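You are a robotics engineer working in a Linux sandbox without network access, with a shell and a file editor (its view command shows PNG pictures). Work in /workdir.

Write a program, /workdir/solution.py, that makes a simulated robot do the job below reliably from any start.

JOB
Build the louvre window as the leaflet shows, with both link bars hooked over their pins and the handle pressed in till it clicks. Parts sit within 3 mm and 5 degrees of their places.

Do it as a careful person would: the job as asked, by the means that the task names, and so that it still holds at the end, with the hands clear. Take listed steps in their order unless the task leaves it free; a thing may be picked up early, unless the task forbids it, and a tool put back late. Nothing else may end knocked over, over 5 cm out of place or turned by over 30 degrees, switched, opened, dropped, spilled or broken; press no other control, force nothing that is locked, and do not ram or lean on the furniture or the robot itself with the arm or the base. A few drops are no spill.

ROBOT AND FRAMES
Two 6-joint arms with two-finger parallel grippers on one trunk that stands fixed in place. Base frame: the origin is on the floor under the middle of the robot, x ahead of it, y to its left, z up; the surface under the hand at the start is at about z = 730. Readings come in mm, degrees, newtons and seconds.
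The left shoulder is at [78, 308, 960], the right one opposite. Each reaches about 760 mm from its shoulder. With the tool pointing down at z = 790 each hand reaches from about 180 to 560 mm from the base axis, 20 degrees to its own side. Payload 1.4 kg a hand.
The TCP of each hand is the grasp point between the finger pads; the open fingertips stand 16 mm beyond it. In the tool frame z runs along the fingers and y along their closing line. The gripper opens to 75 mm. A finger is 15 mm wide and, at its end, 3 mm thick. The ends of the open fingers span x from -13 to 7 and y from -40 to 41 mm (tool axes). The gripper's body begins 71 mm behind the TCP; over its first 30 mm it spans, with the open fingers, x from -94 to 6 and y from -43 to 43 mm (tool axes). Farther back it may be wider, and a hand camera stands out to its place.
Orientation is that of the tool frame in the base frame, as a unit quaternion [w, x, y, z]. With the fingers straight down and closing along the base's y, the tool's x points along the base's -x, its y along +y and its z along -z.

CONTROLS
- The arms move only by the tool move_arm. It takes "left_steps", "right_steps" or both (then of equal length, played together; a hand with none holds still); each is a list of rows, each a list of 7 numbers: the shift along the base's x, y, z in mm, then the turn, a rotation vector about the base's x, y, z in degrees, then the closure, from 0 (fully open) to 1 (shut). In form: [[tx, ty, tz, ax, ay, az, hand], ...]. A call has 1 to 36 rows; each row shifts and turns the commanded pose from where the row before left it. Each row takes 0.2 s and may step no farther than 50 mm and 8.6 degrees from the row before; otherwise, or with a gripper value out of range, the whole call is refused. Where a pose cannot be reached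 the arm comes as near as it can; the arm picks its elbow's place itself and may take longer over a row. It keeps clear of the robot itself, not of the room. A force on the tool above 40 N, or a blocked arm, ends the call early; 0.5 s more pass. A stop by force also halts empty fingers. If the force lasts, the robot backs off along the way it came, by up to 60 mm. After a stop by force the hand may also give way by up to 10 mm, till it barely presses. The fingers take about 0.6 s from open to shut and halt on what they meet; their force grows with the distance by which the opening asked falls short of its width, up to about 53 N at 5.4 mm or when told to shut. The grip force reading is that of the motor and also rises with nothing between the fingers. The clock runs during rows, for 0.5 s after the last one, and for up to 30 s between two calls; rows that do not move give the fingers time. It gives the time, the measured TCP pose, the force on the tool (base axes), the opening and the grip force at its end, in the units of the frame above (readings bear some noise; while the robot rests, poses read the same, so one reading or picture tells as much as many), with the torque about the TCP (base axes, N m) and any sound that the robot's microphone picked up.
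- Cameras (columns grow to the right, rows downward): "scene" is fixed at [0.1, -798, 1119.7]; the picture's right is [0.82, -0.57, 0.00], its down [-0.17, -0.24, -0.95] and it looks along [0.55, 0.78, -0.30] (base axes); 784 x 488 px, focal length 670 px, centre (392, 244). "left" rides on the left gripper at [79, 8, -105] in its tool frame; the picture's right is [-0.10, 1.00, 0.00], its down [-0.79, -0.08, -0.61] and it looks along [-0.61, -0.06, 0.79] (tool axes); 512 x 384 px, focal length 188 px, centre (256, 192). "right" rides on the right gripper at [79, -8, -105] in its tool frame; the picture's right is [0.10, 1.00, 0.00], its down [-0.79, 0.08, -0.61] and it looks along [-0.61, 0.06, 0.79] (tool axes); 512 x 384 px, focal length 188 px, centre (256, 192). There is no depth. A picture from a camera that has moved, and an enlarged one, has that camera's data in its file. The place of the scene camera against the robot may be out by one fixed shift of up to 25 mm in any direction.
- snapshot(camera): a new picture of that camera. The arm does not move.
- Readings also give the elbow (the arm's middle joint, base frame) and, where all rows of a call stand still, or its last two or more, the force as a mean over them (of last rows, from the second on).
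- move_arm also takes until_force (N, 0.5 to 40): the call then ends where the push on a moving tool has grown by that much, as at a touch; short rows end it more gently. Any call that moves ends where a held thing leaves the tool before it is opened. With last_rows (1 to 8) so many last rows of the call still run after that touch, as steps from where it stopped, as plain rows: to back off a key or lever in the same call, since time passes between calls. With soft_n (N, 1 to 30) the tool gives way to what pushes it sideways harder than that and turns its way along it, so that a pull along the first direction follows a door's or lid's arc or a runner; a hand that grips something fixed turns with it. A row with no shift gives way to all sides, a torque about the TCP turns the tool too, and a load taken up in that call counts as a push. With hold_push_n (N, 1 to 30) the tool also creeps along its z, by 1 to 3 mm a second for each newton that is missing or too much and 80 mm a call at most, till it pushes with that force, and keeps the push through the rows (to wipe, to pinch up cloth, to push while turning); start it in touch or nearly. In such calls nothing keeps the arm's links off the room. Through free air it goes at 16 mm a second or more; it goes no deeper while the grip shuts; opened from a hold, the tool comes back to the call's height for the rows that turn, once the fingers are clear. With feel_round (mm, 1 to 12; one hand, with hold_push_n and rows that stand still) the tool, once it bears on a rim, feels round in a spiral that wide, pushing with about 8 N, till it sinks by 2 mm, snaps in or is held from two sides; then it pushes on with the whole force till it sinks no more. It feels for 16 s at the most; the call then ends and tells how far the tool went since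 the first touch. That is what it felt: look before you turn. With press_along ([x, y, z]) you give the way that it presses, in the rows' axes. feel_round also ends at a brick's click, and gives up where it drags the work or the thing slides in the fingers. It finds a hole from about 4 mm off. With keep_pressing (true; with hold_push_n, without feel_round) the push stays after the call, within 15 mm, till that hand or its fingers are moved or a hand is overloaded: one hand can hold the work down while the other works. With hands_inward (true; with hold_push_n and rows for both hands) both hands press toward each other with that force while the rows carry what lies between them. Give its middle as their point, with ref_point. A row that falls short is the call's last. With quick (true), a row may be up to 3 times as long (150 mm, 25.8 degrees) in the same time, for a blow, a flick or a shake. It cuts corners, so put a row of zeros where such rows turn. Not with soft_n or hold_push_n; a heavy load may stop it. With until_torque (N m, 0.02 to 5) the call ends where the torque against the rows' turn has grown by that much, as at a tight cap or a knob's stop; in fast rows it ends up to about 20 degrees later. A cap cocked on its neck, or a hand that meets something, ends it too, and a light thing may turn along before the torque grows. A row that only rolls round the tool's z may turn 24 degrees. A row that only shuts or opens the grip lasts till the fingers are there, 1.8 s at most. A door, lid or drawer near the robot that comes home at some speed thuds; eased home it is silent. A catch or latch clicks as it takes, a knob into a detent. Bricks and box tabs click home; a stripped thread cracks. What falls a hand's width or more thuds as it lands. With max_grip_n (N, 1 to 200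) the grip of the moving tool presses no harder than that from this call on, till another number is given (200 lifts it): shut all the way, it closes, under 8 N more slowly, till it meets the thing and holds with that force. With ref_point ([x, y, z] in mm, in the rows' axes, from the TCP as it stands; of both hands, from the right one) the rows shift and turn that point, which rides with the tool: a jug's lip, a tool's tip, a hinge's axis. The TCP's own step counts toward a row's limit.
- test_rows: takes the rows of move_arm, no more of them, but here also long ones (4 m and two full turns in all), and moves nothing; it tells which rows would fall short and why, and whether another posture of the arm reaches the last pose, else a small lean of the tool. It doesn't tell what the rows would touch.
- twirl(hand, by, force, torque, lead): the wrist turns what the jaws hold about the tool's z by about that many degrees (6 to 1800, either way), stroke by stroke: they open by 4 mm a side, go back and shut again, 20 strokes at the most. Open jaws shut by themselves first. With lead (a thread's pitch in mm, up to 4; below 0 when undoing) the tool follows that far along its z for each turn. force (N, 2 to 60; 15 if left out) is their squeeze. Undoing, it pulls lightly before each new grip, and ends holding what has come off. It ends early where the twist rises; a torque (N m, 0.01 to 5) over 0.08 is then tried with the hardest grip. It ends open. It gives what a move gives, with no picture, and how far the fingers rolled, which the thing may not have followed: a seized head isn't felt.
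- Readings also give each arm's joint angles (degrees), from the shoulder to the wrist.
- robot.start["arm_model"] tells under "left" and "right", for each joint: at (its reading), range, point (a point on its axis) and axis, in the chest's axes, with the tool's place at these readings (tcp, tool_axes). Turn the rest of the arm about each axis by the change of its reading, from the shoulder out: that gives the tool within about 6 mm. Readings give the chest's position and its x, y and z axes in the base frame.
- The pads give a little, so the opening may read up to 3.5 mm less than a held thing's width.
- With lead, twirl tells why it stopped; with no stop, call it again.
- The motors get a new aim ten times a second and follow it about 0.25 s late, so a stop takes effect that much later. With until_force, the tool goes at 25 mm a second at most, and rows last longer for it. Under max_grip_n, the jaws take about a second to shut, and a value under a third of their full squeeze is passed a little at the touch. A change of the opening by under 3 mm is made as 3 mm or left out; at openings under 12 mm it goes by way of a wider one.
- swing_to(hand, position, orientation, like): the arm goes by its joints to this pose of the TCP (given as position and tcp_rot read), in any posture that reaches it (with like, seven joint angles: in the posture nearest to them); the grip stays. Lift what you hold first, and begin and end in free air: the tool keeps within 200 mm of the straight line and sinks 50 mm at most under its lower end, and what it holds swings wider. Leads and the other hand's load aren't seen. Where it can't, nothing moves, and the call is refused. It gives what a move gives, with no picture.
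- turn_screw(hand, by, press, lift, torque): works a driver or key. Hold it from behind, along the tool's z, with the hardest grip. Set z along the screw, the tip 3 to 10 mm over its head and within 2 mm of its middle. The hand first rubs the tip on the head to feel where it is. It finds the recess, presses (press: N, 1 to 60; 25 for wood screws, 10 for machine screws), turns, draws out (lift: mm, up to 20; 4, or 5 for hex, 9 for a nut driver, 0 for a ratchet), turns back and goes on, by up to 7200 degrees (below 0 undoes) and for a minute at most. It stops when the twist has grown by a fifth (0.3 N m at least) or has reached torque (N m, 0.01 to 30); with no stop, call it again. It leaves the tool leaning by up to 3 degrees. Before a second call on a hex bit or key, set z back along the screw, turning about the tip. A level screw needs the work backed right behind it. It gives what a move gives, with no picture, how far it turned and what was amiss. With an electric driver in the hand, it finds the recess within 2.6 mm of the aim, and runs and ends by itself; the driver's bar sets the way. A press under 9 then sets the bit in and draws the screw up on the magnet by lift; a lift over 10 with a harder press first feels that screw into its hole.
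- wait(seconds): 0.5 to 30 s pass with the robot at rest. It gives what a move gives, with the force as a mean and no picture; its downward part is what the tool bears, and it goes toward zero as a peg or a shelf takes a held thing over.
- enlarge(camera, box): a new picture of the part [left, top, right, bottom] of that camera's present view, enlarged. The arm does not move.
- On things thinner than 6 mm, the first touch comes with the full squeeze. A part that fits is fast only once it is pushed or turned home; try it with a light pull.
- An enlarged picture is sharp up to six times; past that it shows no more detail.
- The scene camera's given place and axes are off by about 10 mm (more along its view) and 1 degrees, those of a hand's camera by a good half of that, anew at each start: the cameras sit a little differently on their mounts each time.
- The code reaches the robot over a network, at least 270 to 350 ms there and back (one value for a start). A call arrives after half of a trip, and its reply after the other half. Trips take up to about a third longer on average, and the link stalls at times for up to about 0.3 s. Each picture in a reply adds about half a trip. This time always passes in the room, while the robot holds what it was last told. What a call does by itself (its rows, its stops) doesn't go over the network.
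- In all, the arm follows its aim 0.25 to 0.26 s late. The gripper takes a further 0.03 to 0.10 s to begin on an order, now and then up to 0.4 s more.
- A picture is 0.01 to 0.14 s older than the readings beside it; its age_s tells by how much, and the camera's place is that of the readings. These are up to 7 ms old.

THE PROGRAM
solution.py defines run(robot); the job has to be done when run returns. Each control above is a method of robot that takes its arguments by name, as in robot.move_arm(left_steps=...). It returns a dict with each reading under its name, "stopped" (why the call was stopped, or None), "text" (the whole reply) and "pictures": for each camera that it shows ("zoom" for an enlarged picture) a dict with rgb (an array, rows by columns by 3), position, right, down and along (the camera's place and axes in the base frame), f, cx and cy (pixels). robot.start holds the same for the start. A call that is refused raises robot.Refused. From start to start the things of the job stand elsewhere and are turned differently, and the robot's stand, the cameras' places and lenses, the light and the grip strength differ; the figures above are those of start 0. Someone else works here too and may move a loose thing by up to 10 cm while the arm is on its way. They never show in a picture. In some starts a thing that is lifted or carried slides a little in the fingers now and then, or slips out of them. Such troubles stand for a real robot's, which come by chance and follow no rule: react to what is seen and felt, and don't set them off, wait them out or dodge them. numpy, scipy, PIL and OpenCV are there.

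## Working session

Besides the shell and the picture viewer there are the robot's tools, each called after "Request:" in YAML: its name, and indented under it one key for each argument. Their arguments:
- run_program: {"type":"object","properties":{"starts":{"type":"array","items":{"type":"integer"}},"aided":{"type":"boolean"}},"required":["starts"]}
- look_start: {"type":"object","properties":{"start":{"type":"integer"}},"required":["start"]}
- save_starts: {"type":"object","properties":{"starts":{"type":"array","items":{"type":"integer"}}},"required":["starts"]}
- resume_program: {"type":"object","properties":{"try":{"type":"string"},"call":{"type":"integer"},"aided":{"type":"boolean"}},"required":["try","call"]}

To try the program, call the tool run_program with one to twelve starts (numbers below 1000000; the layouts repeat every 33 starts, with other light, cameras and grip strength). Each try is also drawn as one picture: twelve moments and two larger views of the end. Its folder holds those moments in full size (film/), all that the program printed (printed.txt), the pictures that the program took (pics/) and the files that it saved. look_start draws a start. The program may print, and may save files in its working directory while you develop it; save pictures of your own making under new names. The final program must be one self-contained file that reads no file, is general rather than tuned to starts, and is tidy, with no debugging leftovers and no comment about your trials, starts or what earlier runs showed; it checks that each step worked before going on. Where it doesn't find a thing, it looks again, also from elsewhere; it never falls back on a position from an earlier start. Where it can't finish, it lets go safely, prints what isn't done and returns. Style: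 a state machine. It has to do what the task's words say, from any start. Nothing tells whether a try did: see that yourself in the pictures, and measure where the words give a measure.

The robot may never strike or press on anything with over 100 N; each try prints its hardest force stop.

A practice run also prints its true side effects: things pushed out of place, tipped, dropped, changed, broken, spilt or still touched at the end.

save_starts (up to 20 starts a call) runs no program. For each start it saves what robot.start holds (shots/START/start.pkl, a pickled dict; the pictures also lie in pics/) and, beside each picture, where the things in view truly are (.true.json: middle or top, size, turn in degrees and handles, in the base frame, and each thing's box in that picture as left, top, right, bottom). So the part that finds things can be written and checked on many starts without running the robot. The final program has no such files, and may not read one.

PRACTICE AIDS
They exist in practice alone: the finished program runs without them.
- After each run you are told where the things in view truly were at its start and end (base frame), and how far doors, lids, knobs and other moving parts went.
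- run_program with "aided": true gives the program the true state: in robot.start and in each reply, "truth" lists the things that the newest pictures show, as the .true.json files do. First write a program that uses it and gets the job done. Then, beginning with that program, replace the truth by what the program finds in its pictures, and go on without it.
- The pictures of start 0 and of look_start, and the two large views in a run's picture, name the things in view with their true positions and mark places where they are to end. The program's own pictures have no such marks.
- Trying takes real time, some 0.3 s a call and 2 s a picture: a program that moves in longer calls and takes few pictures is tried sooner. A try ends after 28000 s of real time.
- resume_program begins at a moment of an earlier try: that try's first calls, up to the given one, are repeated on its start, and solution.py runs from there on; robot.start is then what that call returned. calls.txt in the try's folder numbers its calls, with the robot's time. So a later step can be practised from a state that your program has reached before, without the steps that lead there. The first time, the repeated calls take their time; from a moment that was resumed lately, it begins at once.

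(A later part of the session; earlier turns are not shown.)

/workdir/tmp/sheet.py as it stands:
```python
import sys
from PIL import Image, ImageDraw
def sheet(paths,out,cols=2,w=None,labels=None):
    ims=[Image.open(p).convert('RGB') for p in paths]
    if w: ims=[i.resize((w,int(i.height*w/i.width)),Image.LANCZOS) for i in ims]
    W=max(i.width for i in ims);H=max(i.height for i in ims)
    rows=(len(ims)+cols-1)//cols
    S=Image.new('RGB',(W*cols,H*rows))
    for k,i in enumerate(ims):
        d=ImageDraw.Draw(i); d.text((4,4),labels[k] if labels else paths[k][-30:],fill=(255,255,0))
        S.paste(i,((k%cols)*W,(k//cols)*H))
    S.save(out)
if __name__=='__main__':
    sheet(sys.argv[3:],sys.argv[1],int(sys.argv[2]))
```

```bash
cd /workdir; cat src/b_models.py; sed -n '80,175p' runs/033_start1030/out.txt | cut -c1-220
```

```text
# ---------------------------------------------------------------- the parts, each in its own axes

JAMB, SOCKET_X, SOCKET_PITCH, FRAME_TOP = 107.0, 119.0, 88.0, 45.0
BUSH, BUSH_TOP = (139.0, -44.0), 62.0
PIN_Z, NOTCH_TOP, BAR_X, HANDLE_Z, BOSS = 76.0, 17.0, 115.3, 45.7, (92.0, 0.0)


def loop(x, y, z):
    return [(x[0], y[0], z), (x[1], y[0], z), (x[1], y[1], z), (x[0], y[1], z), (x[0], y[0], z)], UP


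def frame_shape():
    """Origin on the table under its middle, +x toward the jamb with the bush."""
    solids = [block((s * 128, s * 150), (-153, 153), (2, FRAME_TOP)) for s in (-1, 1)]
    solids += [block((-128, 128), (s * 135, s * 153), (2, FRAME_TOP)) for s in (-1, 1)]
    solids += [block((s * 110, s * 128), (-135, 135), (4, FRAME_TOP)) for s in (-1, 1)]
    solids += [rod("z", BUSH, [(FRAME_TOP, 9.5), (BUSH_TOP, 9.5)])]
    lines = [loop((x - 4, x + 4), (y - 8, y + 8), FRAME_TOP)
             for x in (-SOCKET_X, SOCKET_X) for y in (-SOCKET_PITCH, 0, SOCKET_PITCH)]
    lines += [([(s * 128, -135, FRAME_TOP), (s * 128, 135, FRAME_TOP)], UP) for s in (-1, 1)]
    hole = rod("z", BUSH, [(BUSH_TOP, 5)], 12)
    shape = Shape(solids, 8, lines + [(np.vstack([hole, hole[:1]]), UP)])
    shape.weight[(shape.solid < 0) & (np.abs(np.abs(shape.points[:, 0]) - SOCKET_X) < 5)] = 4
    shape.weight[shape.points[:, 2] < 5] = 0.4
    return shape


def frame_marks():
    """Pairs of spots at the height of the frame's top, the first lighter than the second, with their weights."""
    rows = [(x, y + side, x, y, 4) for x in (-SOCKET_X, SOCKET_X) for y in (-SOCKET_PITCH, 0, SOCKET_PITCH)
            for side in (-22, 22)]
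    for s, t in itertools.product((-1, 1), np.linspace(-1, 1, 8)):
        rows += [(s * 143, t * 140, s * 157, t * 140, 1), (s * 117, t * 115, s * 103, t * 115, 1),
                 (t * 140, s * 146, t * 140, s * 160, 1), (t * 95, s * 142, t * 95, s * 128, 1)]
    rows = np.array(rows, float)
    return np.c_[np.vstack([rows[:, :2], rows[:, 2:4]]), np.full(2 * len(rows), FRAME_TOP)], rows[:, 4]


def clip_shape():
    """Origin at the foot, z up the channel, +x toward the tongue and the pin."""
    solids = [block((-16.5, 2.5), (s * 3, s * 6), (3.5, 84)) for s in (-1, 1)]
    solids += [np.vstack([block((-16.5, 2.5), (s * 3, s * 6), [84]), block((-16.5, 2.5), (s * 5.5, s * 6), [90])])
               for s in (-1, 1)]
    solids += [block((-0.5, 2.5), (-3, 3), (3.5, 90)), block((-16.5, 2.5), (-6, 6), (0, 3.5)),
               block((2.5, 16), (-8, 8), (40, 50)),
               np.vstack([block((8, 16), (-8, 8), (18, 40)), block((10, 14), (-6, 6), [14])]),
               *(rod("x", (0, PIN_Z), [(a, r), (b, r)], 16) for a, b, r in ((2.5, 5, 5), (5, 11.5, 3), (11.5, 14, 5)))]
    boxes = [block((-16.5, 2.5), (-6, 6), (0, 90)), block((2.5, 16), (-8, 8), (14, 50)),
             block((2.5, 14), (-5, 5), (71, 81))]
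    balls = [beads((x, 0, 5), (x, 0, 85), 6.3) for x in (-11, -3)] + [beads((9, 0, 20), (9, 0, 43), 8.5), (9, 0, 76, 6)]
    spots = np.vstack([block((-12, -2), [0], np.linspace(5, 85, 8)), block([12], [0], (22, 33, 45))])
    return Shape(solids, 3, boxes=boxes, balls=np.vstack(balls), colour="dark", spots=spots)


def slat_shape():
    """Origin in the middle of the lower edge, x along it."""
    x, z = grid(np.linspace(-101, 101, 25), np.linspace(4, 96, 12))
    return Shape([block((-105.5, 105.5), (-2.5, 2.5), (0, 100))], 6, balls=np.c_[x, 0 * x, z, 0 * x + 4],
                 colour="green", spots=block(np.linspace(-100, 100, 9), [0], (30, 65, 99)), load=2.5)


def bar_shape():
    """Origin in the middle of the notched edge, x along it."""
    stops = np.array([-111.2, -SOCKET_PITCH, 0, SOCKET_PITCH, 111.2])
    teeth = [np.vstack([block((a + 3.2, b - 3.2), (-2, 2), (4.5, NOTCH_TOP)), block((a + 6, b - 6), (-1, 1), [0])])
             for a, b in zip(stops[:-1], stops[1:])]
    balls = np.vstack([beads((-105, 0, z), (105, 0, z), 3.5, 7) for z in (3.5, 12, 20.5)])
    back, whole = block((-108, 108), (-2, 2), (NOTCH_TOP, 24)), block((-108, 108), (-2, 2), (0, 24))
    return Shape([back, *teeth], 4, boxes=[whole], balls=balls, colour="gleaming",
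                 spots=block(np.linspace(-105, 105, 22), [0], [24]), load=0.5)


def handle_shape():
    """Origin at the end of the shank, z toward the grip."""
    solids = [rod("z", (0, 0), rings) for rings in ([(0, 4), (35, 4)], [(35, 4.5), (41, 8), (70, 8.8), (79, 6)])]
    balls = np.vstack([beads((0, 0, 4), (0, 0, 36), 4.2), beads((0, 0, 44), (0, 0, 71), 9)])
    return Shape(solids, 3, balls=balls, colour="dark", spots=block((-3, 3), (-3, 3), (43, 53, 63, 74)))


def tray_shape():
    """Origin on the table, x toward the boss that holds the handle."""
    spots = list(itertools.product((-90, -30, 30), (-32, 32)))
    pockets = [block((x - 11.5, x + 11.5), (y - 14, y + 14), (6, 18)) for x, y in spots]
    return Shape([block((-108, 115), (-50, 50), (0, 6)), *pockets, rod("z", BOSS, [(6, 12), (22, 12)])], 5,
                 [loop((x - 6.5, x + 6.5), (y - 9.5, y + 9.5), 18) for x, y in spots],
                 colour="orange", spots=block(np.linspace(-100, 107, 8), (-43, 0, 43), [6]))


def leaflet_shape():
    """A board that leans back; origin in the middle of its foot, x away from the reader."""
    x, y = grid(np.linspace(8, 124, 5), np.linspace(-196, 196, 8))
    steps = [block((z / 2, 195), (-210, 210), (z, z + 14)) for z in range(0, 255, 14)]
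    return Shape([np.vstack([block((0, 2), (-210, 210), [0]), block((132, 134), (-210, 210), [265])])], 10,
                 boxes=steps, colour="pale", spots=np.c_[x, y, 2 * x])


CLIP, SLAT, BAR, HANDLE, TRAY = clip_shape(), slat_shape(), bar_shape(), handle_shape(), tray_shape()
FRAME, LEAFLET = frame_shape(), leaflet_shape()
RACKS = {BAR: Shape([block((x - 10, x + 10), (-20, 20), (0, 17)) for x in (-45, 45)], 20),
         SLAT: Shape([block((x - 14, x + 14), (-28, 28), (0, 40)) for x in (-65, 65)], 20)}
FRAME_MARKS, FRAME_WEIGHTS = frame_marks()


[ 401] STATE lining_up call 43 step 11
[ 407] DROP at [ 627.  -274.3  951.1]
[ 410]    move left 14 to [470.6 255.5 904.7] err [-184.7  129.4   38. ] dq [-15.6 -29.8  28.3   5.2  39.9  61.9] F [-0.  -0.3  0.5] w 74.9 STOPPED
[ 410]    move right 24 to [372.5 163.6 868.2] err [ 214.8 -431.3   87.9] dq [-61.1 -42.   68.7 -73.8 -38.2 -47.3] F [ 0.3 -0.6 -1.8] w 0.0 STOPPED
While lining up: the part has slipped out
[ 410] SETBACK the part has slipped out
[ 410] STATE recovering call 45 step 11
[ 410] STATE choosing call 45 step 11
[ 412] picks [('right', array([ 627., -274.,  771.]), 200, 280)]
[ 412] STATE searching call 45 step 11
[ 416]    move left 1 to [287.2 386.1 944.4] err [-1. -1. -2.] dq [-0.   0.2  0.3 -0.1 -0.3 -0.1] F [-0.8 -0.1 -1.1] w 74.9 
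[ 416]    move right 8 to [ 470.5 -215.7  979.1] err [ 1.9 -0.5  2.5] dq [-0.2  0.1 -0.4  0.1 -0.1  0.3] F [2.1 1.  0.7] w 0.0 
[ 422]    move left 1 to [287.2 386.1 944.4] err [0.8 0.1 0.3] dq [ 0.   0.  -0.1 -0.1  0.   0.1] F [ 0.5 -0.2 -1.5] w 74.9 
[ 422]    move right 14 to [ 537.8 -366.3  991.6] err [ 0.8  0.9 -2.4] dq [ 0.2  0.2  0.1 -0.3  0.1  0.2] F [-5.8  4.4 -1.4] w 0.0 
[ 428]    move left 1 to [287.2 386.1 944.4] err [0.5 0.4 1.5] dq [-0.  -0.5  0.1 -0.2  0.   0. ] F [1.3 0.1 1. ] w 74.9 
[ 428]    move right 8 to [ 415.9 -362.4  869.4] err [-0.4  0.6 -0. ] dq [ 0.1 -0.   0.   0.2  0.1 -0.2] F [ 1.1  0.1 -1.4] w 0.0 
[ 432] standing gleaming [(array([ 463.6, -301.3,  734.6,   -0. ,   -0. ,   -0.3]), 0.8)]
[ 432] stray [ 465.2 -302.2  745.7] 0.80 0.67 665 [-0.  0.  1.]
[ 433] FIT 3 strays
[ 433] STATE choosing call 51 step 11
[ 434] picks []
[ 435] drags []
[ 435] STATE searching call 51 step 11
[ 441]    move left 1 to [287.2 386.1 944.4] err [-1.9 -0.3  0.2] dq [-0.1 -0.2  0.2  0.2 -0.   0. ] F [-0.7 -0.4 -0.2] w 74.9 
[ 441]    move right 12 to [ 376.9 -310.4  964.7] err [ 1.3 -1.2  1.7] dq [-0.3 -0.  -0.3 -0.  -0.1 -0.3] F [1.6 0.6 0.1] w 0.0 
[ 447]    move left 1 to [287.2 386.1 944.4] err [-0.5 -0.2 -0.8] dq [-0.   0.2  0.   0.1  0.   0. ] F [-1.2 -0.6  0.1] w 74.9 
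[ 447]    move right 18 to [ 294.  -449.8 1000.1] err [ 0.   1.7 -1.1] dq [ 0.3  0.3 -0.   0.2 -0.   0.2] F [-1.4  2.1 -0.8] w 0.0 
[ 452]    move left 1 to [287.2 386.1 944.4] err [-0.2 -0.3  0.8] dq [ 0.1 -0.2  0.   0.1  0.2  0.1] F [ 0.7  1.5 -1.4] w 74.9 
[ 452]    move right 13 to [ 267.1 -559.6  882.4] err [-0.2  0.8 -1.1] dq [-0.  -0.   0.3 -0.3 -0.1  0. ] F [1.3 1.7 1.1] w 0.0 
[ 456] standing gleaming [(array([ 464. , -301.7,  736.3,    0. ,    0. ,   -0.3]), 0.46)]
[ 457] stray [ 463.5 -301.8  748.1] 0.46 0.65 718 [-0.  0.  1.]
[ 457] FIT 4 strays
[ 457] STATE choosing call 57 step 11
[ 460] picks []
[ 470] drags [('right', array([ 464., -302.,  748.]), 588, array([-125. , -175.3,   25. ]))]
[ 470] STATE dragging call 57 step 11
[ 483]    move right 24 to [ 462.9 -301.7  811.1] err [-0.5 -0.9 -0.9] dq [-0.   0.2 -0.1  0.1  0.3 -0.1] F [-5.5  0.  -0.6] w 0.0 
[ 486]    move right 7 to [ 462.9 -301.7  782.1] err [-1.6 -0.3 -1. ] dq [-0.1  0.2 -0.   0.3 -0.2 -0.2] F [-1.2  1.2  0.6] w 0.0 
[ 488]    move right 3 to [ 462.9 -301.7  776.1] err [-1.   0.7  1.2] dq [-0.   0.1 -0.3  0.7 -0.3 -0.2] F [-3.   0.   2.2] w 0.0 
[ 495]    move right 25 to [ 335.4 -475.9  769.5] err [1.7 2.6 1.2] dq [ 0.4 -0.3  0.1  0.  -0.2  0.4] F [ 2.2 -0.5 -1. ] w 0.0 
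[ 499]    move right 4 to [ 335.6 -472.   799.5] err [ 0.2 -0.   1.8] dq [ 0.  -0.4  0.1  0.   0.   0.1] F [ 0.4 -0.6 -1.5] w 0.0 
[ 499] STATE choosing call 63 step 11
[ 502] picks [('right', array([ 339., -477.,  748.]), 69, 340)]
[ 502] STATE searching call 63 step 11
[ 506]    move left 1 to [287.2 386.1 944.4] err [-0.6  0.6  0.6] dq [-0.  -0.2  0.1  0.   0.2  0. ] F [-0.3  0.1  1.2] w 74.9 
[ 506]    move right 7 to [ 310.8 -514.7  980.3] err [-1.1  0.4 -0.6] dq [-0.1 -0.5  0.8 -0.5 -0.1 -0.2] F [ 1.1 -1.4 -1.3] w 0.0 
[ 514]    move left 1 to [287.2 386.1 944.4] err [-0.5 -0.4 -1.1] dq [-0.2  0.2  0.1  0.  -0.3  0.1] F [-1.4 -0.4  0.5] w 74.9 
[ 514]    move right 26 to [ 361.5 -246.9  870.7] err [ 0.1 -0.7  0.5] dq [-0.2 -0.1 -0.1  0.1 -0.   0.1] F [-0.7 -0.7  1. ] w 0.0 
[ 519]    move left 1 to [287.2 386.1 944.4] err [-0.5  0.1  0.2] dq [ 0.1 -0.1  0.1  0.   0.2  0.1] F [1.7 1.8 0.3] w 74.9 
[ 519]    move right 6 to [ 439.3 -346.1  944.3] err [1.2 0.2 1.9] dq [ 0.  -0.1 -0.4  0.   0.2  0.4] F [ 0.3  0.7 -1.6] w 0.0 
[ 522] standing gleaming []
[ 522] FIT 5 strays
[ 536] stray [ 253.6 -685.4  751. ] 0.50 0.32 386 [0.  0.5 0.9]
[ 536] FIT 6 strays
[ 536] STATE choosing call 69 step 11
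[ 537] picks []
[ 537] drags []
[ 537] STATE searching call 69 step 11
[ 549]    move left 1 to [287.2 386.1 944.4] err [-0.5 -0.8 -0.8] dq [-0.1  0.1  0.1  0.  -0.4  0. ] F [-1.  -0.1 -0.3] w 74.9 
[ 549]    move right 12 to [ 339.5 -292.3  933.8] err [1.2 0.8 0. ] dq [ 0.3  0.1 -0.2 -0.2  0.1  0.4] F [ 3.  -0.9 -0.8] w 0.0 
[ 552]    move left 1 to [287.2 386.1 944.4] err [-0.4  0.4 -0.7] dq [-0.   0.1  0.1 -0.   0.1  0. ] F [-1.4 -0.7 -0.6] w 74.9 
[ 552]    move right 4 to [ 380.1 -323.6  881.9] err [-0.6  0.7  0.4] dq [ 0.2  0.1 -0.3  0.4  0.2  0.1] F [-3.3  1.5 -0.5] w 0.0 
[ 557]    move left 1 to [287.2 386.1 944.4] err [0.4 0.3 0.3] dq [ 0.  -0.  -0.1 -0.   0.1  0.1] F [ 0.4  0.8 -1.8] w 74.9 
[ 557]    move right 9 to [ 404.1 -113.2  925.2] err [ 0.9  0.8 -0.9] dq [-0.1  0.7 -0.8  0.5 -0.3 -0.1] F [-2.7 -1.8 -0.9] w 0.0 
[ 559] standing gleaming [(array([ 461.7, -304.2,  737.9,   -0. ,    0. ,   -0.2]), 0.47)]
[ 560] stray [ 462.  -304.9  750.3] 0.47 0.48 471 [0. 0. 1.]
[ 560] FIT 7 strays
[ 565] stray [216.5  22.1 755.5] 0.77 0.40 242 [-0.2 -0.5 -0.9]
[ 565] stray [ 215.8 -247.7  743.4] 0.70 0.35 681 [-0.   0.7  0.7]
[ 565] FIT 8 strays
[ 565] STATE choosing call 75 step 11
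[ 565] picks []
[ 565] drags []
[ 565] STATE searching call 75 step 11
[ 575]    move left 1 to [287.2 386.1 944.4] err [0.9 0.4 0.9] dq [ 0.1 -0.1 -0.1 -0.1  0.1  0.1] F [ 0.2 -0.4 -0.5] w 74.9 
[ 575]    move right 10 to [ 521.1 -401.9  977. ] err [-1.1  0.2  1.5] dq [-0.  -0.5  0.5 -0.1 -0.1 -0.5] F [ 2.2  0.1 -0.2] w 0.0 
[ 581]    move left 1 to [287.2 386.1 944.4] err [0.2 0.6 0.9] dq [-0.  -0.2 -0.  -0.1  0.1  0.1] F [1.1 0.  0.2] w 74.9 
[ 581]    move right 16 to [ 448.5 -418.5  889.7] err [-0.5 -1.2  0.5] dq [-0.1 -0.1  0.   0.1  0.  -0.2] F [-0.1  0.6 -1. ] w 0.0 
[ 588]    move left 1 to [287.2 386.1 944.4] err [-0.7  0.2 -1.1] dq [-0.   0.1  0.2 -0.1  0.2  0.1] F [-0.1 -0.2  0.9] w 74.9 
[ 588]    move right 17 to [ 557.8 -256.3  920.9] err [ 0.2 -0.6 -2.5] dq [-0.1  0.1  0.4 -0.6 -0.1 -0.4] F [-1.3 -0.8  0.2] w 0.0 
[ 590] standing gleaming [(array([ 463.7, -305.1,  737.2,   -0. ,    0. ,    0.1]), 0.52)]
[ 591] stray [ 464.  -305.6  748.6] 0.52 0.53 667 [ 0. -0.  1.]
[ 591] FIT 9 strays
[ 591] STATE choosing call 81 step 11
[ 592] picks []
[ 597] drags [('right', array([ 464., -306.,  749.]), 575, array([  52.8, -159. ,   75. ]))]
[ 597] STATE dragging call 81 step 11
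[ 606]    move right 14 to [ 456.8 -302.9  811.4] err [-0.8  0.5 -0.5] dq [ 0.1  0.2 -0.1  0.3  0.1  0.3] F [1.9 1.4 0.5] w 0.0 
[ 609]    move right 7 to [ 456.8 -302.9  782.4] err [-0.5  0.6  0. ] dq [ 0.1 -0.   0.   0.1  0.   0.4] F [-0.4 -0.3  0.6] w 0.0 
[ 611]    move right 3 to [ 456.8 -302.9  776.4] err [0.1 0.4 1.3] dq [ 0.1 -0.1 -0.1  0.2  0.   0.1] F [2.  0.5 2.3] w 0.0 
[ 618]    move right 22 to [ 498.5 -456.2  761.9] err [ 0.2  0.7 -0.5] dq [-0.   0.3 -0.6  0.6 -0.3  0.1] F [-4.1  1.8  0.8] w 0.0 
[ 621]    move right 4 to [ 500.1 -456.   794.1] err [0.4 0.4 1. ] dq [ 0.   0.1 -0.5  0.6 -0.   0. ] F [ 0.3 -0.8 -0.8] w 0.0 
[ 621] STATE choosing call 87 step 11
[ 623] picks [('right', array([ 514., -456.,  749.]), 68, 340)]
[ 623] STATE searching call 87 step 11
[ 627]    move left 1 to [287.2 386.1 944.4] err [-0.   0.8 -0.4] dq [-0.1  0.1 -0.  -0.1  0.2  0.1] F [ 0.7  0.2 -0.5] w 74.9 
```

```bash
cd /workdir; sed -n '82,400p' runs/033_start1032/out.txt | grep -v "move left 1 " | cut -c1-200 | head -120
```

```text
[ 404] DROP at [379.6 -88.3 847.6]
[ 407]    move left 8 to [385.5 174.1 961. ] err [-91.2 213.3 -17.5] dq [-27.6  -8.4   9.2  12.5  30.3  -1.3] F [0.8 0.4 0. ] w 74.9 STOPPED
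[ 407]    move right 9 to [336.6 -70.  869.4] err [ -1.  -20.7  -5.9] dq [-2.4 -0.7  2.8 -0.5  0.  -2.6] F [-2.  -1.5 -0.1] w 0.0 STOPPED
While lining up: the part has slipped out
[ 407] SETBACK the part has slipped out
[ 407] STATE recovering call 44 step 11
[ 408] STATE choosing call 44 step 11
[ 411] picks []
[ 412] drags []
[ 412] STATE searching call 44 step 11
[ 420]    move right 15 to [ 297.2 -223.5  899.4] err [-0.2 -1.2 -1.5] dq [-0.2  0.   0.3 -0.4 -0.2 -0.5] F [1.1 1.1 0.1] w 0.0 
[ 426]    move right 16 to [ 293.4 -460.2  943.7] err [0.3 1.  0.5] dq [ 0.3 -0.4  0.3 -0.3  0.1  0.1] F [ 1.2 -0.3  0.1] w 0.0 
[ 432]    move right 14 to [ 459.9 -287.   956.8] err [ 0.1  0.7 -1. ] dq [ 0.   0.3 -0.3  0.2 -0.2  0.1] F [3.2 0.7 1.2] w 0.0 
[ 435] standing gleaming [(array([ 413.7, -337.9,  735.8,    0. ,   -0. ,    0.1]), 0.68)]
[ 436] stray [ 413.4 -337.3  748.7] 0.68 0.73 914 [ 0. -0.  1.]
[ 436] FIT 3 strays
[ 436] STATE choosing call 50 step 11
[ 441] picks [('right', array([ 413., -337.,  749.]), 5, 0)]
[ 441] STATE picking call 50 step 11
[ 450]    move right 15 to [ 445.3 -337.2  811.5] err [-0.   0.8  0.2] dq [ 0.1  0.1 -0.2  0.3 -0.  -0. ] F [1.1 0.8 0.3] w 28.1 
[ 452] FIT 4 part [89.] 0.89 263 [-0.1 -0.2  1.6 -0.  -0.  -0.4] | err [ 1.3 -0.6  2.4]
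[ 455]    move right 7 to [ 451.  -337.7  785.8] err [-1.2  0.4 -1.3] dq [ 0.1  0.1  0.1 -0.   0.2  0.2] F [-3.5 -0.1 -0.1] w 28.1 
[ 457]    move right 4 to [ 455.2 -337.8  766.2] err [-0.5  0.4  0.2] dq [ 0.1  0.1 -0.2  0.4  0.2  0.1] F [-2.9  0.   0.4] w 28.1 
[ 458] closed right short 0.3 width 3.6 4 [ 2.3  0.1  0.4 -0.2 -0.4 -0.1]
[ 462]    HEARD 56 stopped in row 4 (right hand): the held thing left the tool; the commanded pose is now the measured one
[ 462] CUT stopped in row 4 (right hand): the held thing left the tool; the commanded pose is now the measured one []
[ 462]    move right 4 to [ 457.5 -337.6  801.6] err [ 1.  -0.3  2.1] dq [-0.1 -0.4  0.1 -0.2 -0.1  0. ] F [ 0.7  0.3 -0.7] w 0.0 STOPPED
While picking: the part has slipped out
[ 462] SETBACK the part has slipped out
[ 462] STATE recovering call 56 step 11
[ 462] STATE choosing call 56 step 11
[ 472] picks [('right', array([ 414., -338.,  743.]), 49, 280)]
[ 472] STATE searching call 56 step 11
[ 481]    move right 19 to [ 383.3 -176.3  955.4] err [-0.4 -0.9  0.2] dq [-0.2 -0.2  0.   0.  -0.4  0. ] F [ 0.4  0.2 -0.6] w 0.0 
[ 488]    move right 12 to [ 406.5 -372.8  993.3] err [-0.1  1.4  0.4] dq [ 0.4 -0.2  0.3 -0.2  0.3  0. ] F [-0.3  0.6 -1.8] w 0.0 
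[ 493]    move right 8 to [ 405.5 -545.   931. ] err [-1.5  0.5 -1.7] dq [-0.1  0.3  0.   0.4 -0.  -0.2] F [-3.4  6.4 -1.2] w 0.0 
[ 498] standing gleaming [(array([ 418.9, -338.2,  736.7,   -0. ,   -0. ,   -0.3]), 0.71)]
[ 500] stray [ 419.4 -338.1  748.9] 0.71 0.65 1100 [0. 0. 1.]
[ 500] FIT 5 strays
[ 500] STATE choosing call 62 step 11
[ 509] picks []
[ 525] drags [('right', array([ 419., -338.,  749.]), 240, array([ -50., -175.,    0.]))]
[ 525] STATE dragging call 62 step 11
[ 548]    move right 9 to [ 412.4 -337.9  811.8] err [-1.  -0.5 -1. ] dq [-0.   0.1  0.1  0.   0.1 -0.2] F [-3.9 -0.5  1.2] w 0.0 
[ 552]    move right 7 to [ 412.4 -337.9  782.8] err [ 0.2 -0.1 -0.2] dq [ 0.   0.1 -0.1  0.1  0.  -0.1] F [-0.9  0.3  1.7] w 0.0 
[ 554]    move right 3 to [ 412.4 -337.9  776.8] err [0.7 0.  0.9] dq [ 0.   0.1 -0.3  0.3  0.  -0.1] F [ 1.2 -0.1  2.3] w 0.0 
[ 561]    move right 22 to [ 358.9 -507.7  768.4] err [ 0.2  1.7 -0.6] dq [ 0.1 -0.1  0.2 -0.2 -0.2  0.1] F [-4.2  3.3  1.3] w 0.0 
[ 565]    move right 4 to [ 358.7 -505.3  798.7] err [-0.3  0.4  1.3] dq [-0.  -0.2  0.   0.2 -0.1 -0. ] F [ 1.2 -0.1 -2.1] w 0.0 
[ 565] STATE choosing call 68 step 11
[ 572] picks [('right', array([ 369., -513.,  749.]), 3, 340)]
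[ 572] STATE searching call 68 step 11
[ 578]    move right 12 to [ 376.5 -282.4  932.6] err [ 0.8 -0.3  0.9] dq [-0.2 -0.2 -0.2 -0.1 -0.1 -0.1] F [ 1.8  1.3 -1.4] w 0.0 
[ 585]    move right 20 to [ 254.4 -530.7  975.3] err [1.1 1.  1.2] dq [ 0.4 -0.2 -0.1  0.1  0.1 -0.1] F [ 1.6 -1.3  1.4] w 0.0 
[ 592]    move right 23 to [ 306.  -694.1  982.2] err [ 0.7 -0.1 -1.7] dq [ 0.1  0.4 -0.4  0.3  0.1 -0.1] F [-0.1  2.  -0.4] w 0.0 
[ 595] standing gleaming [(array([ 418.1, -341.1,  735.3,    0. ,   -0. ,   -0.2]), 0.75)]
[ 596] stray [ 419.  -340.9  747.3] 0.75 0.59 820 [-0.  0.  1.]
[ 596] FIT 6 strays
[ 596] STATE choosing call 74 step 11
[ 599] picks []
[ 605] drags [('right', array([ 419., -341.,  747.]), 236, array([ -50., -150.,    0.]))]
[ 605] STATE dragging call 74 step 11
[ 620]    move right 23 to [ 419.6 -341.7  810.3] err [-0.2 -0.5  1.7] dq [-0.1 -0.3  0.1  0.1  0.1  0.3] F [ 3.6 -0.3 -2.1] w 0.0 
[ 623]    move right 7 to [ 419.6 -341.7  781.3] err [-0.7  0.5 -0.9] dq [ 0.1  0.4 -0.4  0.5 -0.  -0.1] F [-3.4  1.4  0.4] w 0.0 
[ 625]    move right 3 to [ 419.6 -341.7  775.3] err [-0.5  0.6  2.9] dq [-0.1 -0.  -0.6  1.1 -0.4 -0.2] F [1.5 0.7 3.7] w 0.0 
[ 631]    move right 19 to [ 369.2 -490.7  766.9] err [ 0.   1.6 -0.1] dq [ 0.2  0.1 -0.1  0.2 -0.   0.2] F [-1.5  1.3  0.6] w 0.0 
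[ 634]    move right 4 to [ 369.5 -488.   797.3] err [-0.2 -0.4  0.6] dq [-0.  -0.1  0.  -0.   0.1  0. ] F [-0.9 -0.6 -1.5] w 0.0 
[ 634] STATE choosing call 80 step 11
[ 638] picks [('right', array([ 369., -491.,  747.]), 3, 340)]
[ 638] STATE searching call 80 step 11
[ 644]    move right 8 to [ 308.6 -452.6  996. ] err [ 1.  -0.3  1.9] dq [ 0.2  0.2 -0.6  0.4  0.3  0.3] F [ 2.3 -1.7  1.3] w 0.0 
[ 650]    move right 11 to [ 426.7 -279.8  952.8] err [ 1.   0.1 -0.4] dq [-0.1  0.2 -0.2 -0.  -0.1  0.1] F [-2.5 -1.5 -1.1] w 0.0 
[ 657]    move right 19 to [ 305.9 -611.8 1012.9] err [-0.5  0.4 -1.8] dq [ 0.1  0.   0.2 -0.1  0.3 -0.1] F [-1.   2.4 -1.1] w 0.0 
[ 660] standing gleaming [(array([ 419.1, -340.8,  735.4,   -0. ,    0. ,   -0.3]), 0.92)]
[ 661] stray [ 419.7 -341.   747.1] 0.92 0.60 916 [0. 0. 1.]
[ 661] FIT 7 strays
[ 661] STATE choosing call 86 step 11
[ 665] picks []
[ 671] drags [('right', array([ 420., -341.,  747.]), 239, array([ -25., -175.,    0.]))]
[ 671] STATE dragging call 86 step 11
[ 689]    move right 29 to [ 412.6 -341.1  810.1] err [ 0.1 -1.2  1.3] dq [-0.3  0.  -0.4  0.5 -0.2 -0.1] F [ 0.1 -0.8  0. ] w 0.0 
[ 692]    move right 7 to [ 412.6 -341.1  781.1] err [-0.8  0.3 -0. ] dq [ 0.1 -0.1  0.2 -0.1  0.1  0.1] F [-0.3  0.2  0.7] w 0.0 
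[ 694]    move right 3 to [ 412.6 -341.1  775.1] err [-1.4  0.1  2.7] dq [ 0.  -0.3 -0.1  0.7  0.1  0.1] F [-3.   0.5  5. ] w 0.0 
[ 700]    move right 21 to [ 385.2 -512.5  765.8] err [-0.   1.9 -0.3] dq [ 0.1  0.2 -0.3  0.5 -0.2 -0. ] F [-1.9  2.8  1.5] w 0.0 
[ 704]    move right 4 to [ 385.8 -509.6  795.9] err [-0.8 -0.2  0.1] dq [-0.1  0.2 -0.4  0.5  0.  -0. ] F [ 0.5  0.2 -1.7] w 0.0 
[ 704] STATE choosing call 92 step 11
[ 707] picks [('right', array([ 395., -516.,  747.]), 6, 340)]
[ 707] STATE searching call 92 step 11
[ 713]    move right 7 to [ 276.  -588.1  980.2] err [ 0.2 -0.2  1.6] dq [ 0.1 -0.3 -0.1 -0.   0.2  0. ] F [ 0.6 -1.8 -0.7] w 0.0 
[ 721]    move right 18 to [ 366.5 -375.1  991.1] err [-0.1  0.2  0.1] dq [-0.1 -0.2 -0.1  0.  -0.4  0. ] F [ 0.6 -0.6 -0.9] w 0.0 
[ 726]    move right 4 to [ 291.1 -400.6  991. ] err [0.7 1.2 1.1] dq [ 0.5  0.2 -0.3  0.3  0.3  0.3] F [2.4 1.1 2.1] w 0.0 
[ 729] standing gleaming [(array([ 418.8, -341.2,  735.3,    0. ,    0. ,    0. ]), 0.7)]
[ 729] stray [ 419.8 -341.1  747. ] 0.70 0.55 732 [-0.  0.  1.]
[ 729] FIT 8 strays
[ 729] STATE choosing call 98 step 11
[ 733] picks []
[ 738] drags [('right', array([ 420., -341.,  747.]), 237, array([ -25., -175.,   -0.]))]
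[ 738] STATE dragging call 98 step 11
[ 753]    move right 18 to [ 420.  -339.5  809.9] err [-0.   0.3 -0.6] dq [ 0.   0.2 -0.2  0.2 -0.2 -0.3] F [-5.1  0.2  0.5] w 0.0 
[ 756]    move right 7 to [ 420.  -339.5  780.9] err [ 0.1 -0.  -0.9] dq [ 0.   0.   0.1 -0.3  0.1 -0. ] F [-0.3 -0.1  1.2] w 0.0 
[ 757]    move right 3 to [ 420.  -339.5  774.9] err [-0.1  0.1  3. ] dq [ 0.1 -0.5  0.   0.3  0.1 -0. ] F [0.1 0.4 3.5] w 0.0 
[ 763]    move right 21 to [ 392.5 -510.9  765.4] err [-0.6  1.5 -1.3] dq [-0.   0.1  0.2 -0.1 -0.3  0.3] F [-2.6  1.8  0.6] w 0.0 
[ 765]    move right 4 to [ 391.9 -508.5  794.3] err [ 0.1 -0.1 -0.2] dq [-0.   0.   0.  -0.1 -0.   0.2] F [-1.8  1.2 -2.1] w 0.0 
[ 765] STATE choosing call 104 step 11
[ 769] picks [('right', array([ 395., -516.,  747.]), 11, 340)]
[ 769] STATE searching call 104 step 11
[ 775]    move right 18 to [ 359.4 -240.7  878. ] err [-0.6 -1.2 -0.6] dq [-0.2  0.1 -0.1  0.2 -0.3  0.2] F [-1.3 -2.4  0.5] w 0.0 
[ 781]    move right 9 to [ 385.6 -431.  1015.2] err [1.3 1.6 1. ] dq [ 0.3  0.  -0.2 -0.  -0.   0.3] F [2.9 0.1 0.8] w 0.0 
[ 787]    move right 16 to [ 264.2 -457.2  952.5] err [0.6 0.3 0.5] dq [-0.1 -0.  -0.1  0.  -0.3  0.1] F [ 1.2 -0.3  1.2] w 0.0 
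[ 790] standing gleaming [(array([ 418.2, -341.4,  735.7,    0. ,   -0. ,   -0.3]), 0.79)]
[ 791] stray [ 418.2 -341.8  747.1] 0.79 0.60 759 [-0.  0.  1.]
[ 791] FIT 9 strays
[ 791] STATE choosing call 110 step 11
[ 794] picks []
[ 799] drags [('right', array([ 418., -342.,  747.]), 228, array([ -50., -150.,    0.]))]
[ 799] STATE dragging call 110 step 11
[ 812]    move right 11 to [ 425.1 -341.3  810.1] err [-1.7 -0.6 -0.1] dq [-0.2 -0.   0.1  0.2 -0.1  0. ] F [-5.5  0.   0.9] w 0.0 
[ 814]    move right 7 to [ 425.1 -341.3  781.1] err [-0.2  0.3 -0.5] dq [ 0.   0.1 -0.1  0.  -0.  -0. ] F [ 1.2 -0.8  0.2] w 0.0 
[ 816]    move right 3 to [ 425.1 -341.3  775.1] err [-0.1  0.6  2.9] dq [ 0.1 -0.2 -0.3  0.7  0.  -0. ] F [0.6 0.5 3.3] w 0.0 
[ 821]    move right 19 to [ 372.8 -488.3  766.9] err [-0.3  2.2 -1.5] dq [ 0.3  0.   0.4 -0.3  0.   0.1] F [-1.7  0.9  1.2] w 0.0 
[ 825]    move right 4 to [ 374.  -486.8  796.3] err [0.1 0.1 0.1] dq [ 0.   0.  -0.   0.1 -0.  -0. ] F [ 0.8 -0.9 -2.1] w 0.0 
```

```bash
cd /workdir; sed -n '82,400p' runs/033_start1037/out.txt | grep -v "move left 1 " | cut -c1-200 | head -120; ls runs/033_start1037/fit | head -50
```

```text
[ 401] STATE lining_up call 43 step 11
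[ 406] DROP at [ 435.5 -116.1  846. ]
[ 410]    move left 10 to [373.6 148.2 965.6] err [-90.3 240.8 -21.1] dq [-34.3  -1.4   2.1  23.5  27.    9.6] F [-0.7 -0.3 -0.1] w 75.0 STOPPED
[ 410]    move right 7 to [ 383.7 -102.1  880. ] err [ 46.5 -16.   -5.8] dq [-5.3  7.4 -9.4  2.3  0.8  2.1] F [-2.1 -1.  -0.6] w 0.0 STOPPED
While lining up: the part has slipped out
[ 410] SETBACK the part has slipped out
[ 410] STATE recovering call 45 step 11
[ 410] STATE choosing call 45 step 11
[ 411] picks [('left', array([ 434., -117.,  770.]), 77, 280), ('right', array([ 434., -117.,  770.]), 2, 280)]
[ 411] STATE searching call 45 step 11
[ 415]    move right 11 to [ 474.5 -201.6  947.4] err [-1.3  0.1  0.9] dq [ 0.1 -0.4  0.3 -0.   0.  -0. ] F [ 0.3  0.5 -2.1] w 0.0 
[ 421]    move right 15 to [314.5 -30.4 922. ] err [ 0.8 -1.3  0.3] dq [-0.2 -0.3  0.4 -0.4 -0.1 -0.3] F [ 0.1  3.7 -1. ] w 0.0 
[ 431]    move right 26 to [ 324.8 -221.9  903.8] err [-0.6 -0.3  1.6] dq [ 0.1 -0.4 -0.1  0.4  0.2 -0.3] F [ 3.   0.2 -0.1] w 0.0 
[ 435] stray [ 460.8 -249.3  741.5] 1.08 0.61 329 [-0.9 -0.3  0. ]
[ 435] stray [ 461.8 -202.4  789.3] 0.75 0.32 167 [-0.1 -0.   1. ]
[ 435] FIT 3 strays
[ 435] STATE choosing call 51 step 11
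[ 437] picks [('right', array([ 461., -249.,  742.]), 257, 37)]
[ 437] STATE searching call 51 step 11
[ 442]    move right 3 to [ 380.1 -227.7  888.9] err [-1.7 -1.8 -0.9] dq [-0.2 -0.2  0.4 -0.   0.  -0.4] F [-3.  -1.  -0.6] w 0.0 
[ 448]    move right 14 to [ 507.5 -263.   923.9] err [-1.   0.5 -1.9] dq [ 0.1  0.2  0.   0.1 -0.   0.3] F [-3.9  0.1 -1.4] w 0.0 
[ 453]    move right 13 to [ 432.3 -141.2  873.6] err [ 1.2 -0.8  0.7] dq [-0.2 -0.1 -0.1 -0.1 -0.1 -0.1] F [-0.8 -1.1  0.3] w 0.0 
[ 462] stray [ 459.3 -249.   741.6] 0.88 0.62 293 [-1.  -0.2  0. ]
[ 462] stray [ 460.1 -197.8  786.4] 0.81 0.25 104 [-0.1  0.1  1. ]
[ 463] FIT 4 strays
[ 463] STATE choosing call 57 step 11
[ 465] picks [('right', array([ 459., -249.,  742.]), 215, 31)]
[ 465] STATE picking call 57 step 11
[ 474]    move right 14 to [ 454.1 -300.1  790.4] err [2.5 0.3 1.9] dq [ 0.1 -0.1 -0.3  0.  -0.  -0.1] F [ 1.2  1.  -0.4] w 31.9 
[ 477] FIT 5 part [60.] 0.70 85 [-0.1  1.4  3.1 -0.2 -0.  -0.5] | err [2.1 1.5 0.7]
While picking: the handle is not where it was
[ 477] SETBACK the handle is not where it was
[ 477] STATE recovering call 59 step 11
[ 479]    move right 2 to [ 456.6 -299.8  802.3] err [-1.   0.3 -0.8] dq [ 0.   0.   0.2 -0.1 -0.   0.3] F [ 0.2  0.4 -0.6] w 31.9 
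[ 479] STATE choosing call 60 step 11
[ 480] picks [('right', array([ 459., -249.,  742.]), 231, 340)]
[ 480] STATE searching call 60 step 11
[ 482]    move right 5 to [ 435.  -370.   931.2] err [-1.1  1.2  1.5] dq [ 0.2 -0.3 -0.1  0.4  0.1  0.2] F [ 2.7 -0.8 -0.6] w 31.9 
[ 488]    move right 15 to [ 351.1 -254.   935.2] err [-1.4 -0.7  0.1] dq [-0.1 -0.  -0.1  0.5  0.1 -0. ] F [ 0.6 -0.6 -0.3] w 31.9 
[ 494]    move right 14 to [ 512.4 -288.6  966.7] err [-0.2  1.6 -1.4] dq [ 0.3  0.2 -0.2  0.2  0.3  0.1] F [-5.4  2.1 -1.5] w 31.9 
[ 502] stray [ 459.2 -248.8  743. ] 1.05 0.57 306 [-0.2 -1.   0. ]
[ 502] stray [ 462.2 -193.8  790.2] 0.80 0.30 97 [-0.2  0.1  1. ]
[ 503] FIT 6 strays
[ 503] STATE choosing call 66 step 11
[ 504] picks [('right', array([ 459., -249.,  743.]), 226, 112)]
[ 504] STATE searching call 66 step 11
[ 510]    move right 4 to [ 481.3 -318.7  892.8] err [ 0.6  1.4 -0.9] dq [ 0.2  0.1  0.  -0.1  0.1  0.4] F [-0.4 -0.6  1.5] w 31.9 
[ 516]    move right 12 to [ 468.6 -145.4  876.9] err [-1.6 -1.6  0. ] dq [-0.2 -0.4  0.6 -0.1 -0.2 -0.2] F [1.8 0.3 0.1] w 31.9 
[ 521]    move right 8 to [ 405.3 -293.8  872.8] err [2.1 0.4 1.2] dq [-0.1  0.2 -0.6  0.3 -0.3 -0.2] F [ 3.5  1.3 -0.4] w 31.9 
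[ 526] stray [ 461.4 -250.3  743.1] 1.02 0.44 260 [0.1 1.  0.2]
[ 526] stray [ 471.2 -214.   787.1] 0.52 0.21 91 [ 0.5 -0.1  0.9]
[ 526] FIT 7 strays
[ 526] STATE choosing call 72 step 11
[ 527] picks [('right', array([ 461., -250.,  743.]), 276, 91)]
[ 527] STATE picking call 72 step 11
[ 537]    move right 18 to [ 474.6 -305.3  787.7] err [-0.9 -0.4 -0.4] dq [-0.   0.2 -0.2  0.4  0.2 -0.1] F [-5.4  1.7  1.5] w 31.9 
[ 541] FIT 8 part [42.] 0.61 68 [-3.1  0.9  2.2 -3.5  0.1 -4.8] | err [ 1.4 -0.4  1.4]
While picking: the handle is not where it was
[ 541] SETBACK the handle is not where it was
[ 541] STATE recovering call 74 step 11
[ 544]    move right 2 to [ 473.7 -305.7  797.3] err [-0.4 -0.3 -1. ] dq [-0.1  0.2 -0.1  0.1 -0.1 -0.3] F [ 0.3 -0.1 -1. ] w 31.9 
[ 544] STATE choosing call 75 step 11
[ 546] picks [('right', array([ 461., -250.,  743.]), 274, 400)]
[ 546] STATE searching call 75 step 11
[ 550]    move right 5 to [ 466.  -394.9  913.2] err [-2.2  0.7  0.6] dq [ 0.1 -0.4  0.5  0.   0.1 -0. ] F [ 1.9 -0.2 -0.1] w 31.9 
[ 557]    move right 17 to [ 357.9 -268.9  937.5] err [ 0.9 -2.2  0.8] dq [-0.3  0.1 -0.2  0.1  0.3 -0.3] F [2.9 0.8 0.6] w 31.9 
[ 564]    move right 14 to [ 486.  -171.   955.2] err [ 1.  -0.8 -0.3] dq [-0.1  0.5 -0.8  0.7  0.1 -0.2] F [-4.1 -1.6 -1.1] w 31.9 
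[ 571] stray [ 458.7 -249.9  744.3] 0.83 0.38 186 [-1.  -0.1  0.1]
[ 571] stray [ 447.2 -207.3  796.3] 0.73 0.33 154 [0.5 0.2 0.9]
[ 571] FIT 9 strays
[ 571] STATE choosing call 81 step 11
[ 572] picks []
[ 572] drags []
[ 572] STATE searching call 81 step 11
[ 577]    move right 6 to [ 372.  -290.8  943.1] err [-0.6  0.2 -1.1] dq [-0.1  0.2  0.  -0.  -0.2 -0.4] F [3.3 1.3 0.6] w 31.9 
[ 582]    move right 11 to [ 294.1 -468.4  986. ] err [ 0.4 -0.4 -0.8] dq [ 0.1  0.   0.1 -0.2  0.2  0.6] F [-0.2  1.2 -0.3] w 31.9 
[ 587]    move right 10 to [ 184.7 -575.9  896.4] err [ 1.5  1.4 -0.2] dq [ 0.3 -0.4  0.5 -0.5  0.   0.4] F [0.4 0.8 1.6] w 31.9 
[ 592] stray [ 431.3 -269.4  794.7] 0.45 0.36 162 [ 0.  -0.5  0.9]
[ 592] FIT 10 strays
[ 592] STATE choosing call 87 step 11
[ 592] picks []
[ 592] drags []
[ 592] STATE searching call 87 step 11
[ 597]    move right 14 to [ 335.  -334.4  869.7] err [ 0.6 -0.9  0.2] dq [-0.1  0.1 -0.2  0.2 -0.   0.2] F [-2.  1.  1.] w 31.9 
[ 602]    move right 8 to [ 473.3 -162.2  879.1] err [ 1.   0.4 -1.1] dq [-0.   0.4 -0.2 -0.2 -0.3 -0.4] F [-4.5 -0.1  0.5] w 31.9 
[ 607]    move right 6 to [ 389.8 -230.   898.2] err [-0.4  1.7  1.4] dq [ 0.3 -0.6  0.4 -0.3  0.1  0.9] F [ 3.6 -0.9 -1.3] w 31.9 
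[ 611] stray [ 458.  -204.5  789.2] 0.81 0.37 110 [-0.2  0.1  1. ]
[ 611] stray [ 450.2 -244.7  759.9] 0.71 0.41 67 [-0.5  0.4 -0.7]
[ 611] FIT 11 strays
[ 611] STATE giving_up call 93 step 11
[ 611] STATE parking call 93 step 11
[ 618]    move right 12 to [ 301.5 -386.8  942.4] err [ 0.4 -0.9  1.1] dq [-0.2 -0.1 -0.2  0.  -0.2 -0.3] F [ 2.9 -0.4  0.2] w 31.9 
Not done: the handle
001_0.jpg
001_1.jpg
001_2.jpg
001_3.jpg
001_4.jpg
001_5.jpg
001_6.jpg
001_7.jpg
002.pkl
002_0.jpg
003_0.jpg
003_1.jpg
003_2.jpg
004_0.jpg
004_1.jpg
004_2.jpg
005.pkl
005_0.jpg
006_0.jpg
006_1.jpg
006_2.jpg
007_0.jpg
007_1.jpg
007_2.jpg
008.pkl
008_0.jpg
009_0.jpg
009_1.jpg
009_2.jpg
010_0.jpg
010_1.jpg
010_2.jpg
011_0.jpg
011_1.jpg
011_2.jpg
```

```bash
cd /workdir; python tmp/sheet.py tmp/s1.png 3 runs/033_start1037/fit/003_0.jpg runs/033_start1037/fit/003_1.jpg runs/033_start1037/fit/004_0.jpg runs/033_start1037/fit/005_0.jpg runs/033_start1037/fit/006_0.jpg runs/033_start1037/fit/008_0.jpg
```

```text
(no output)
```

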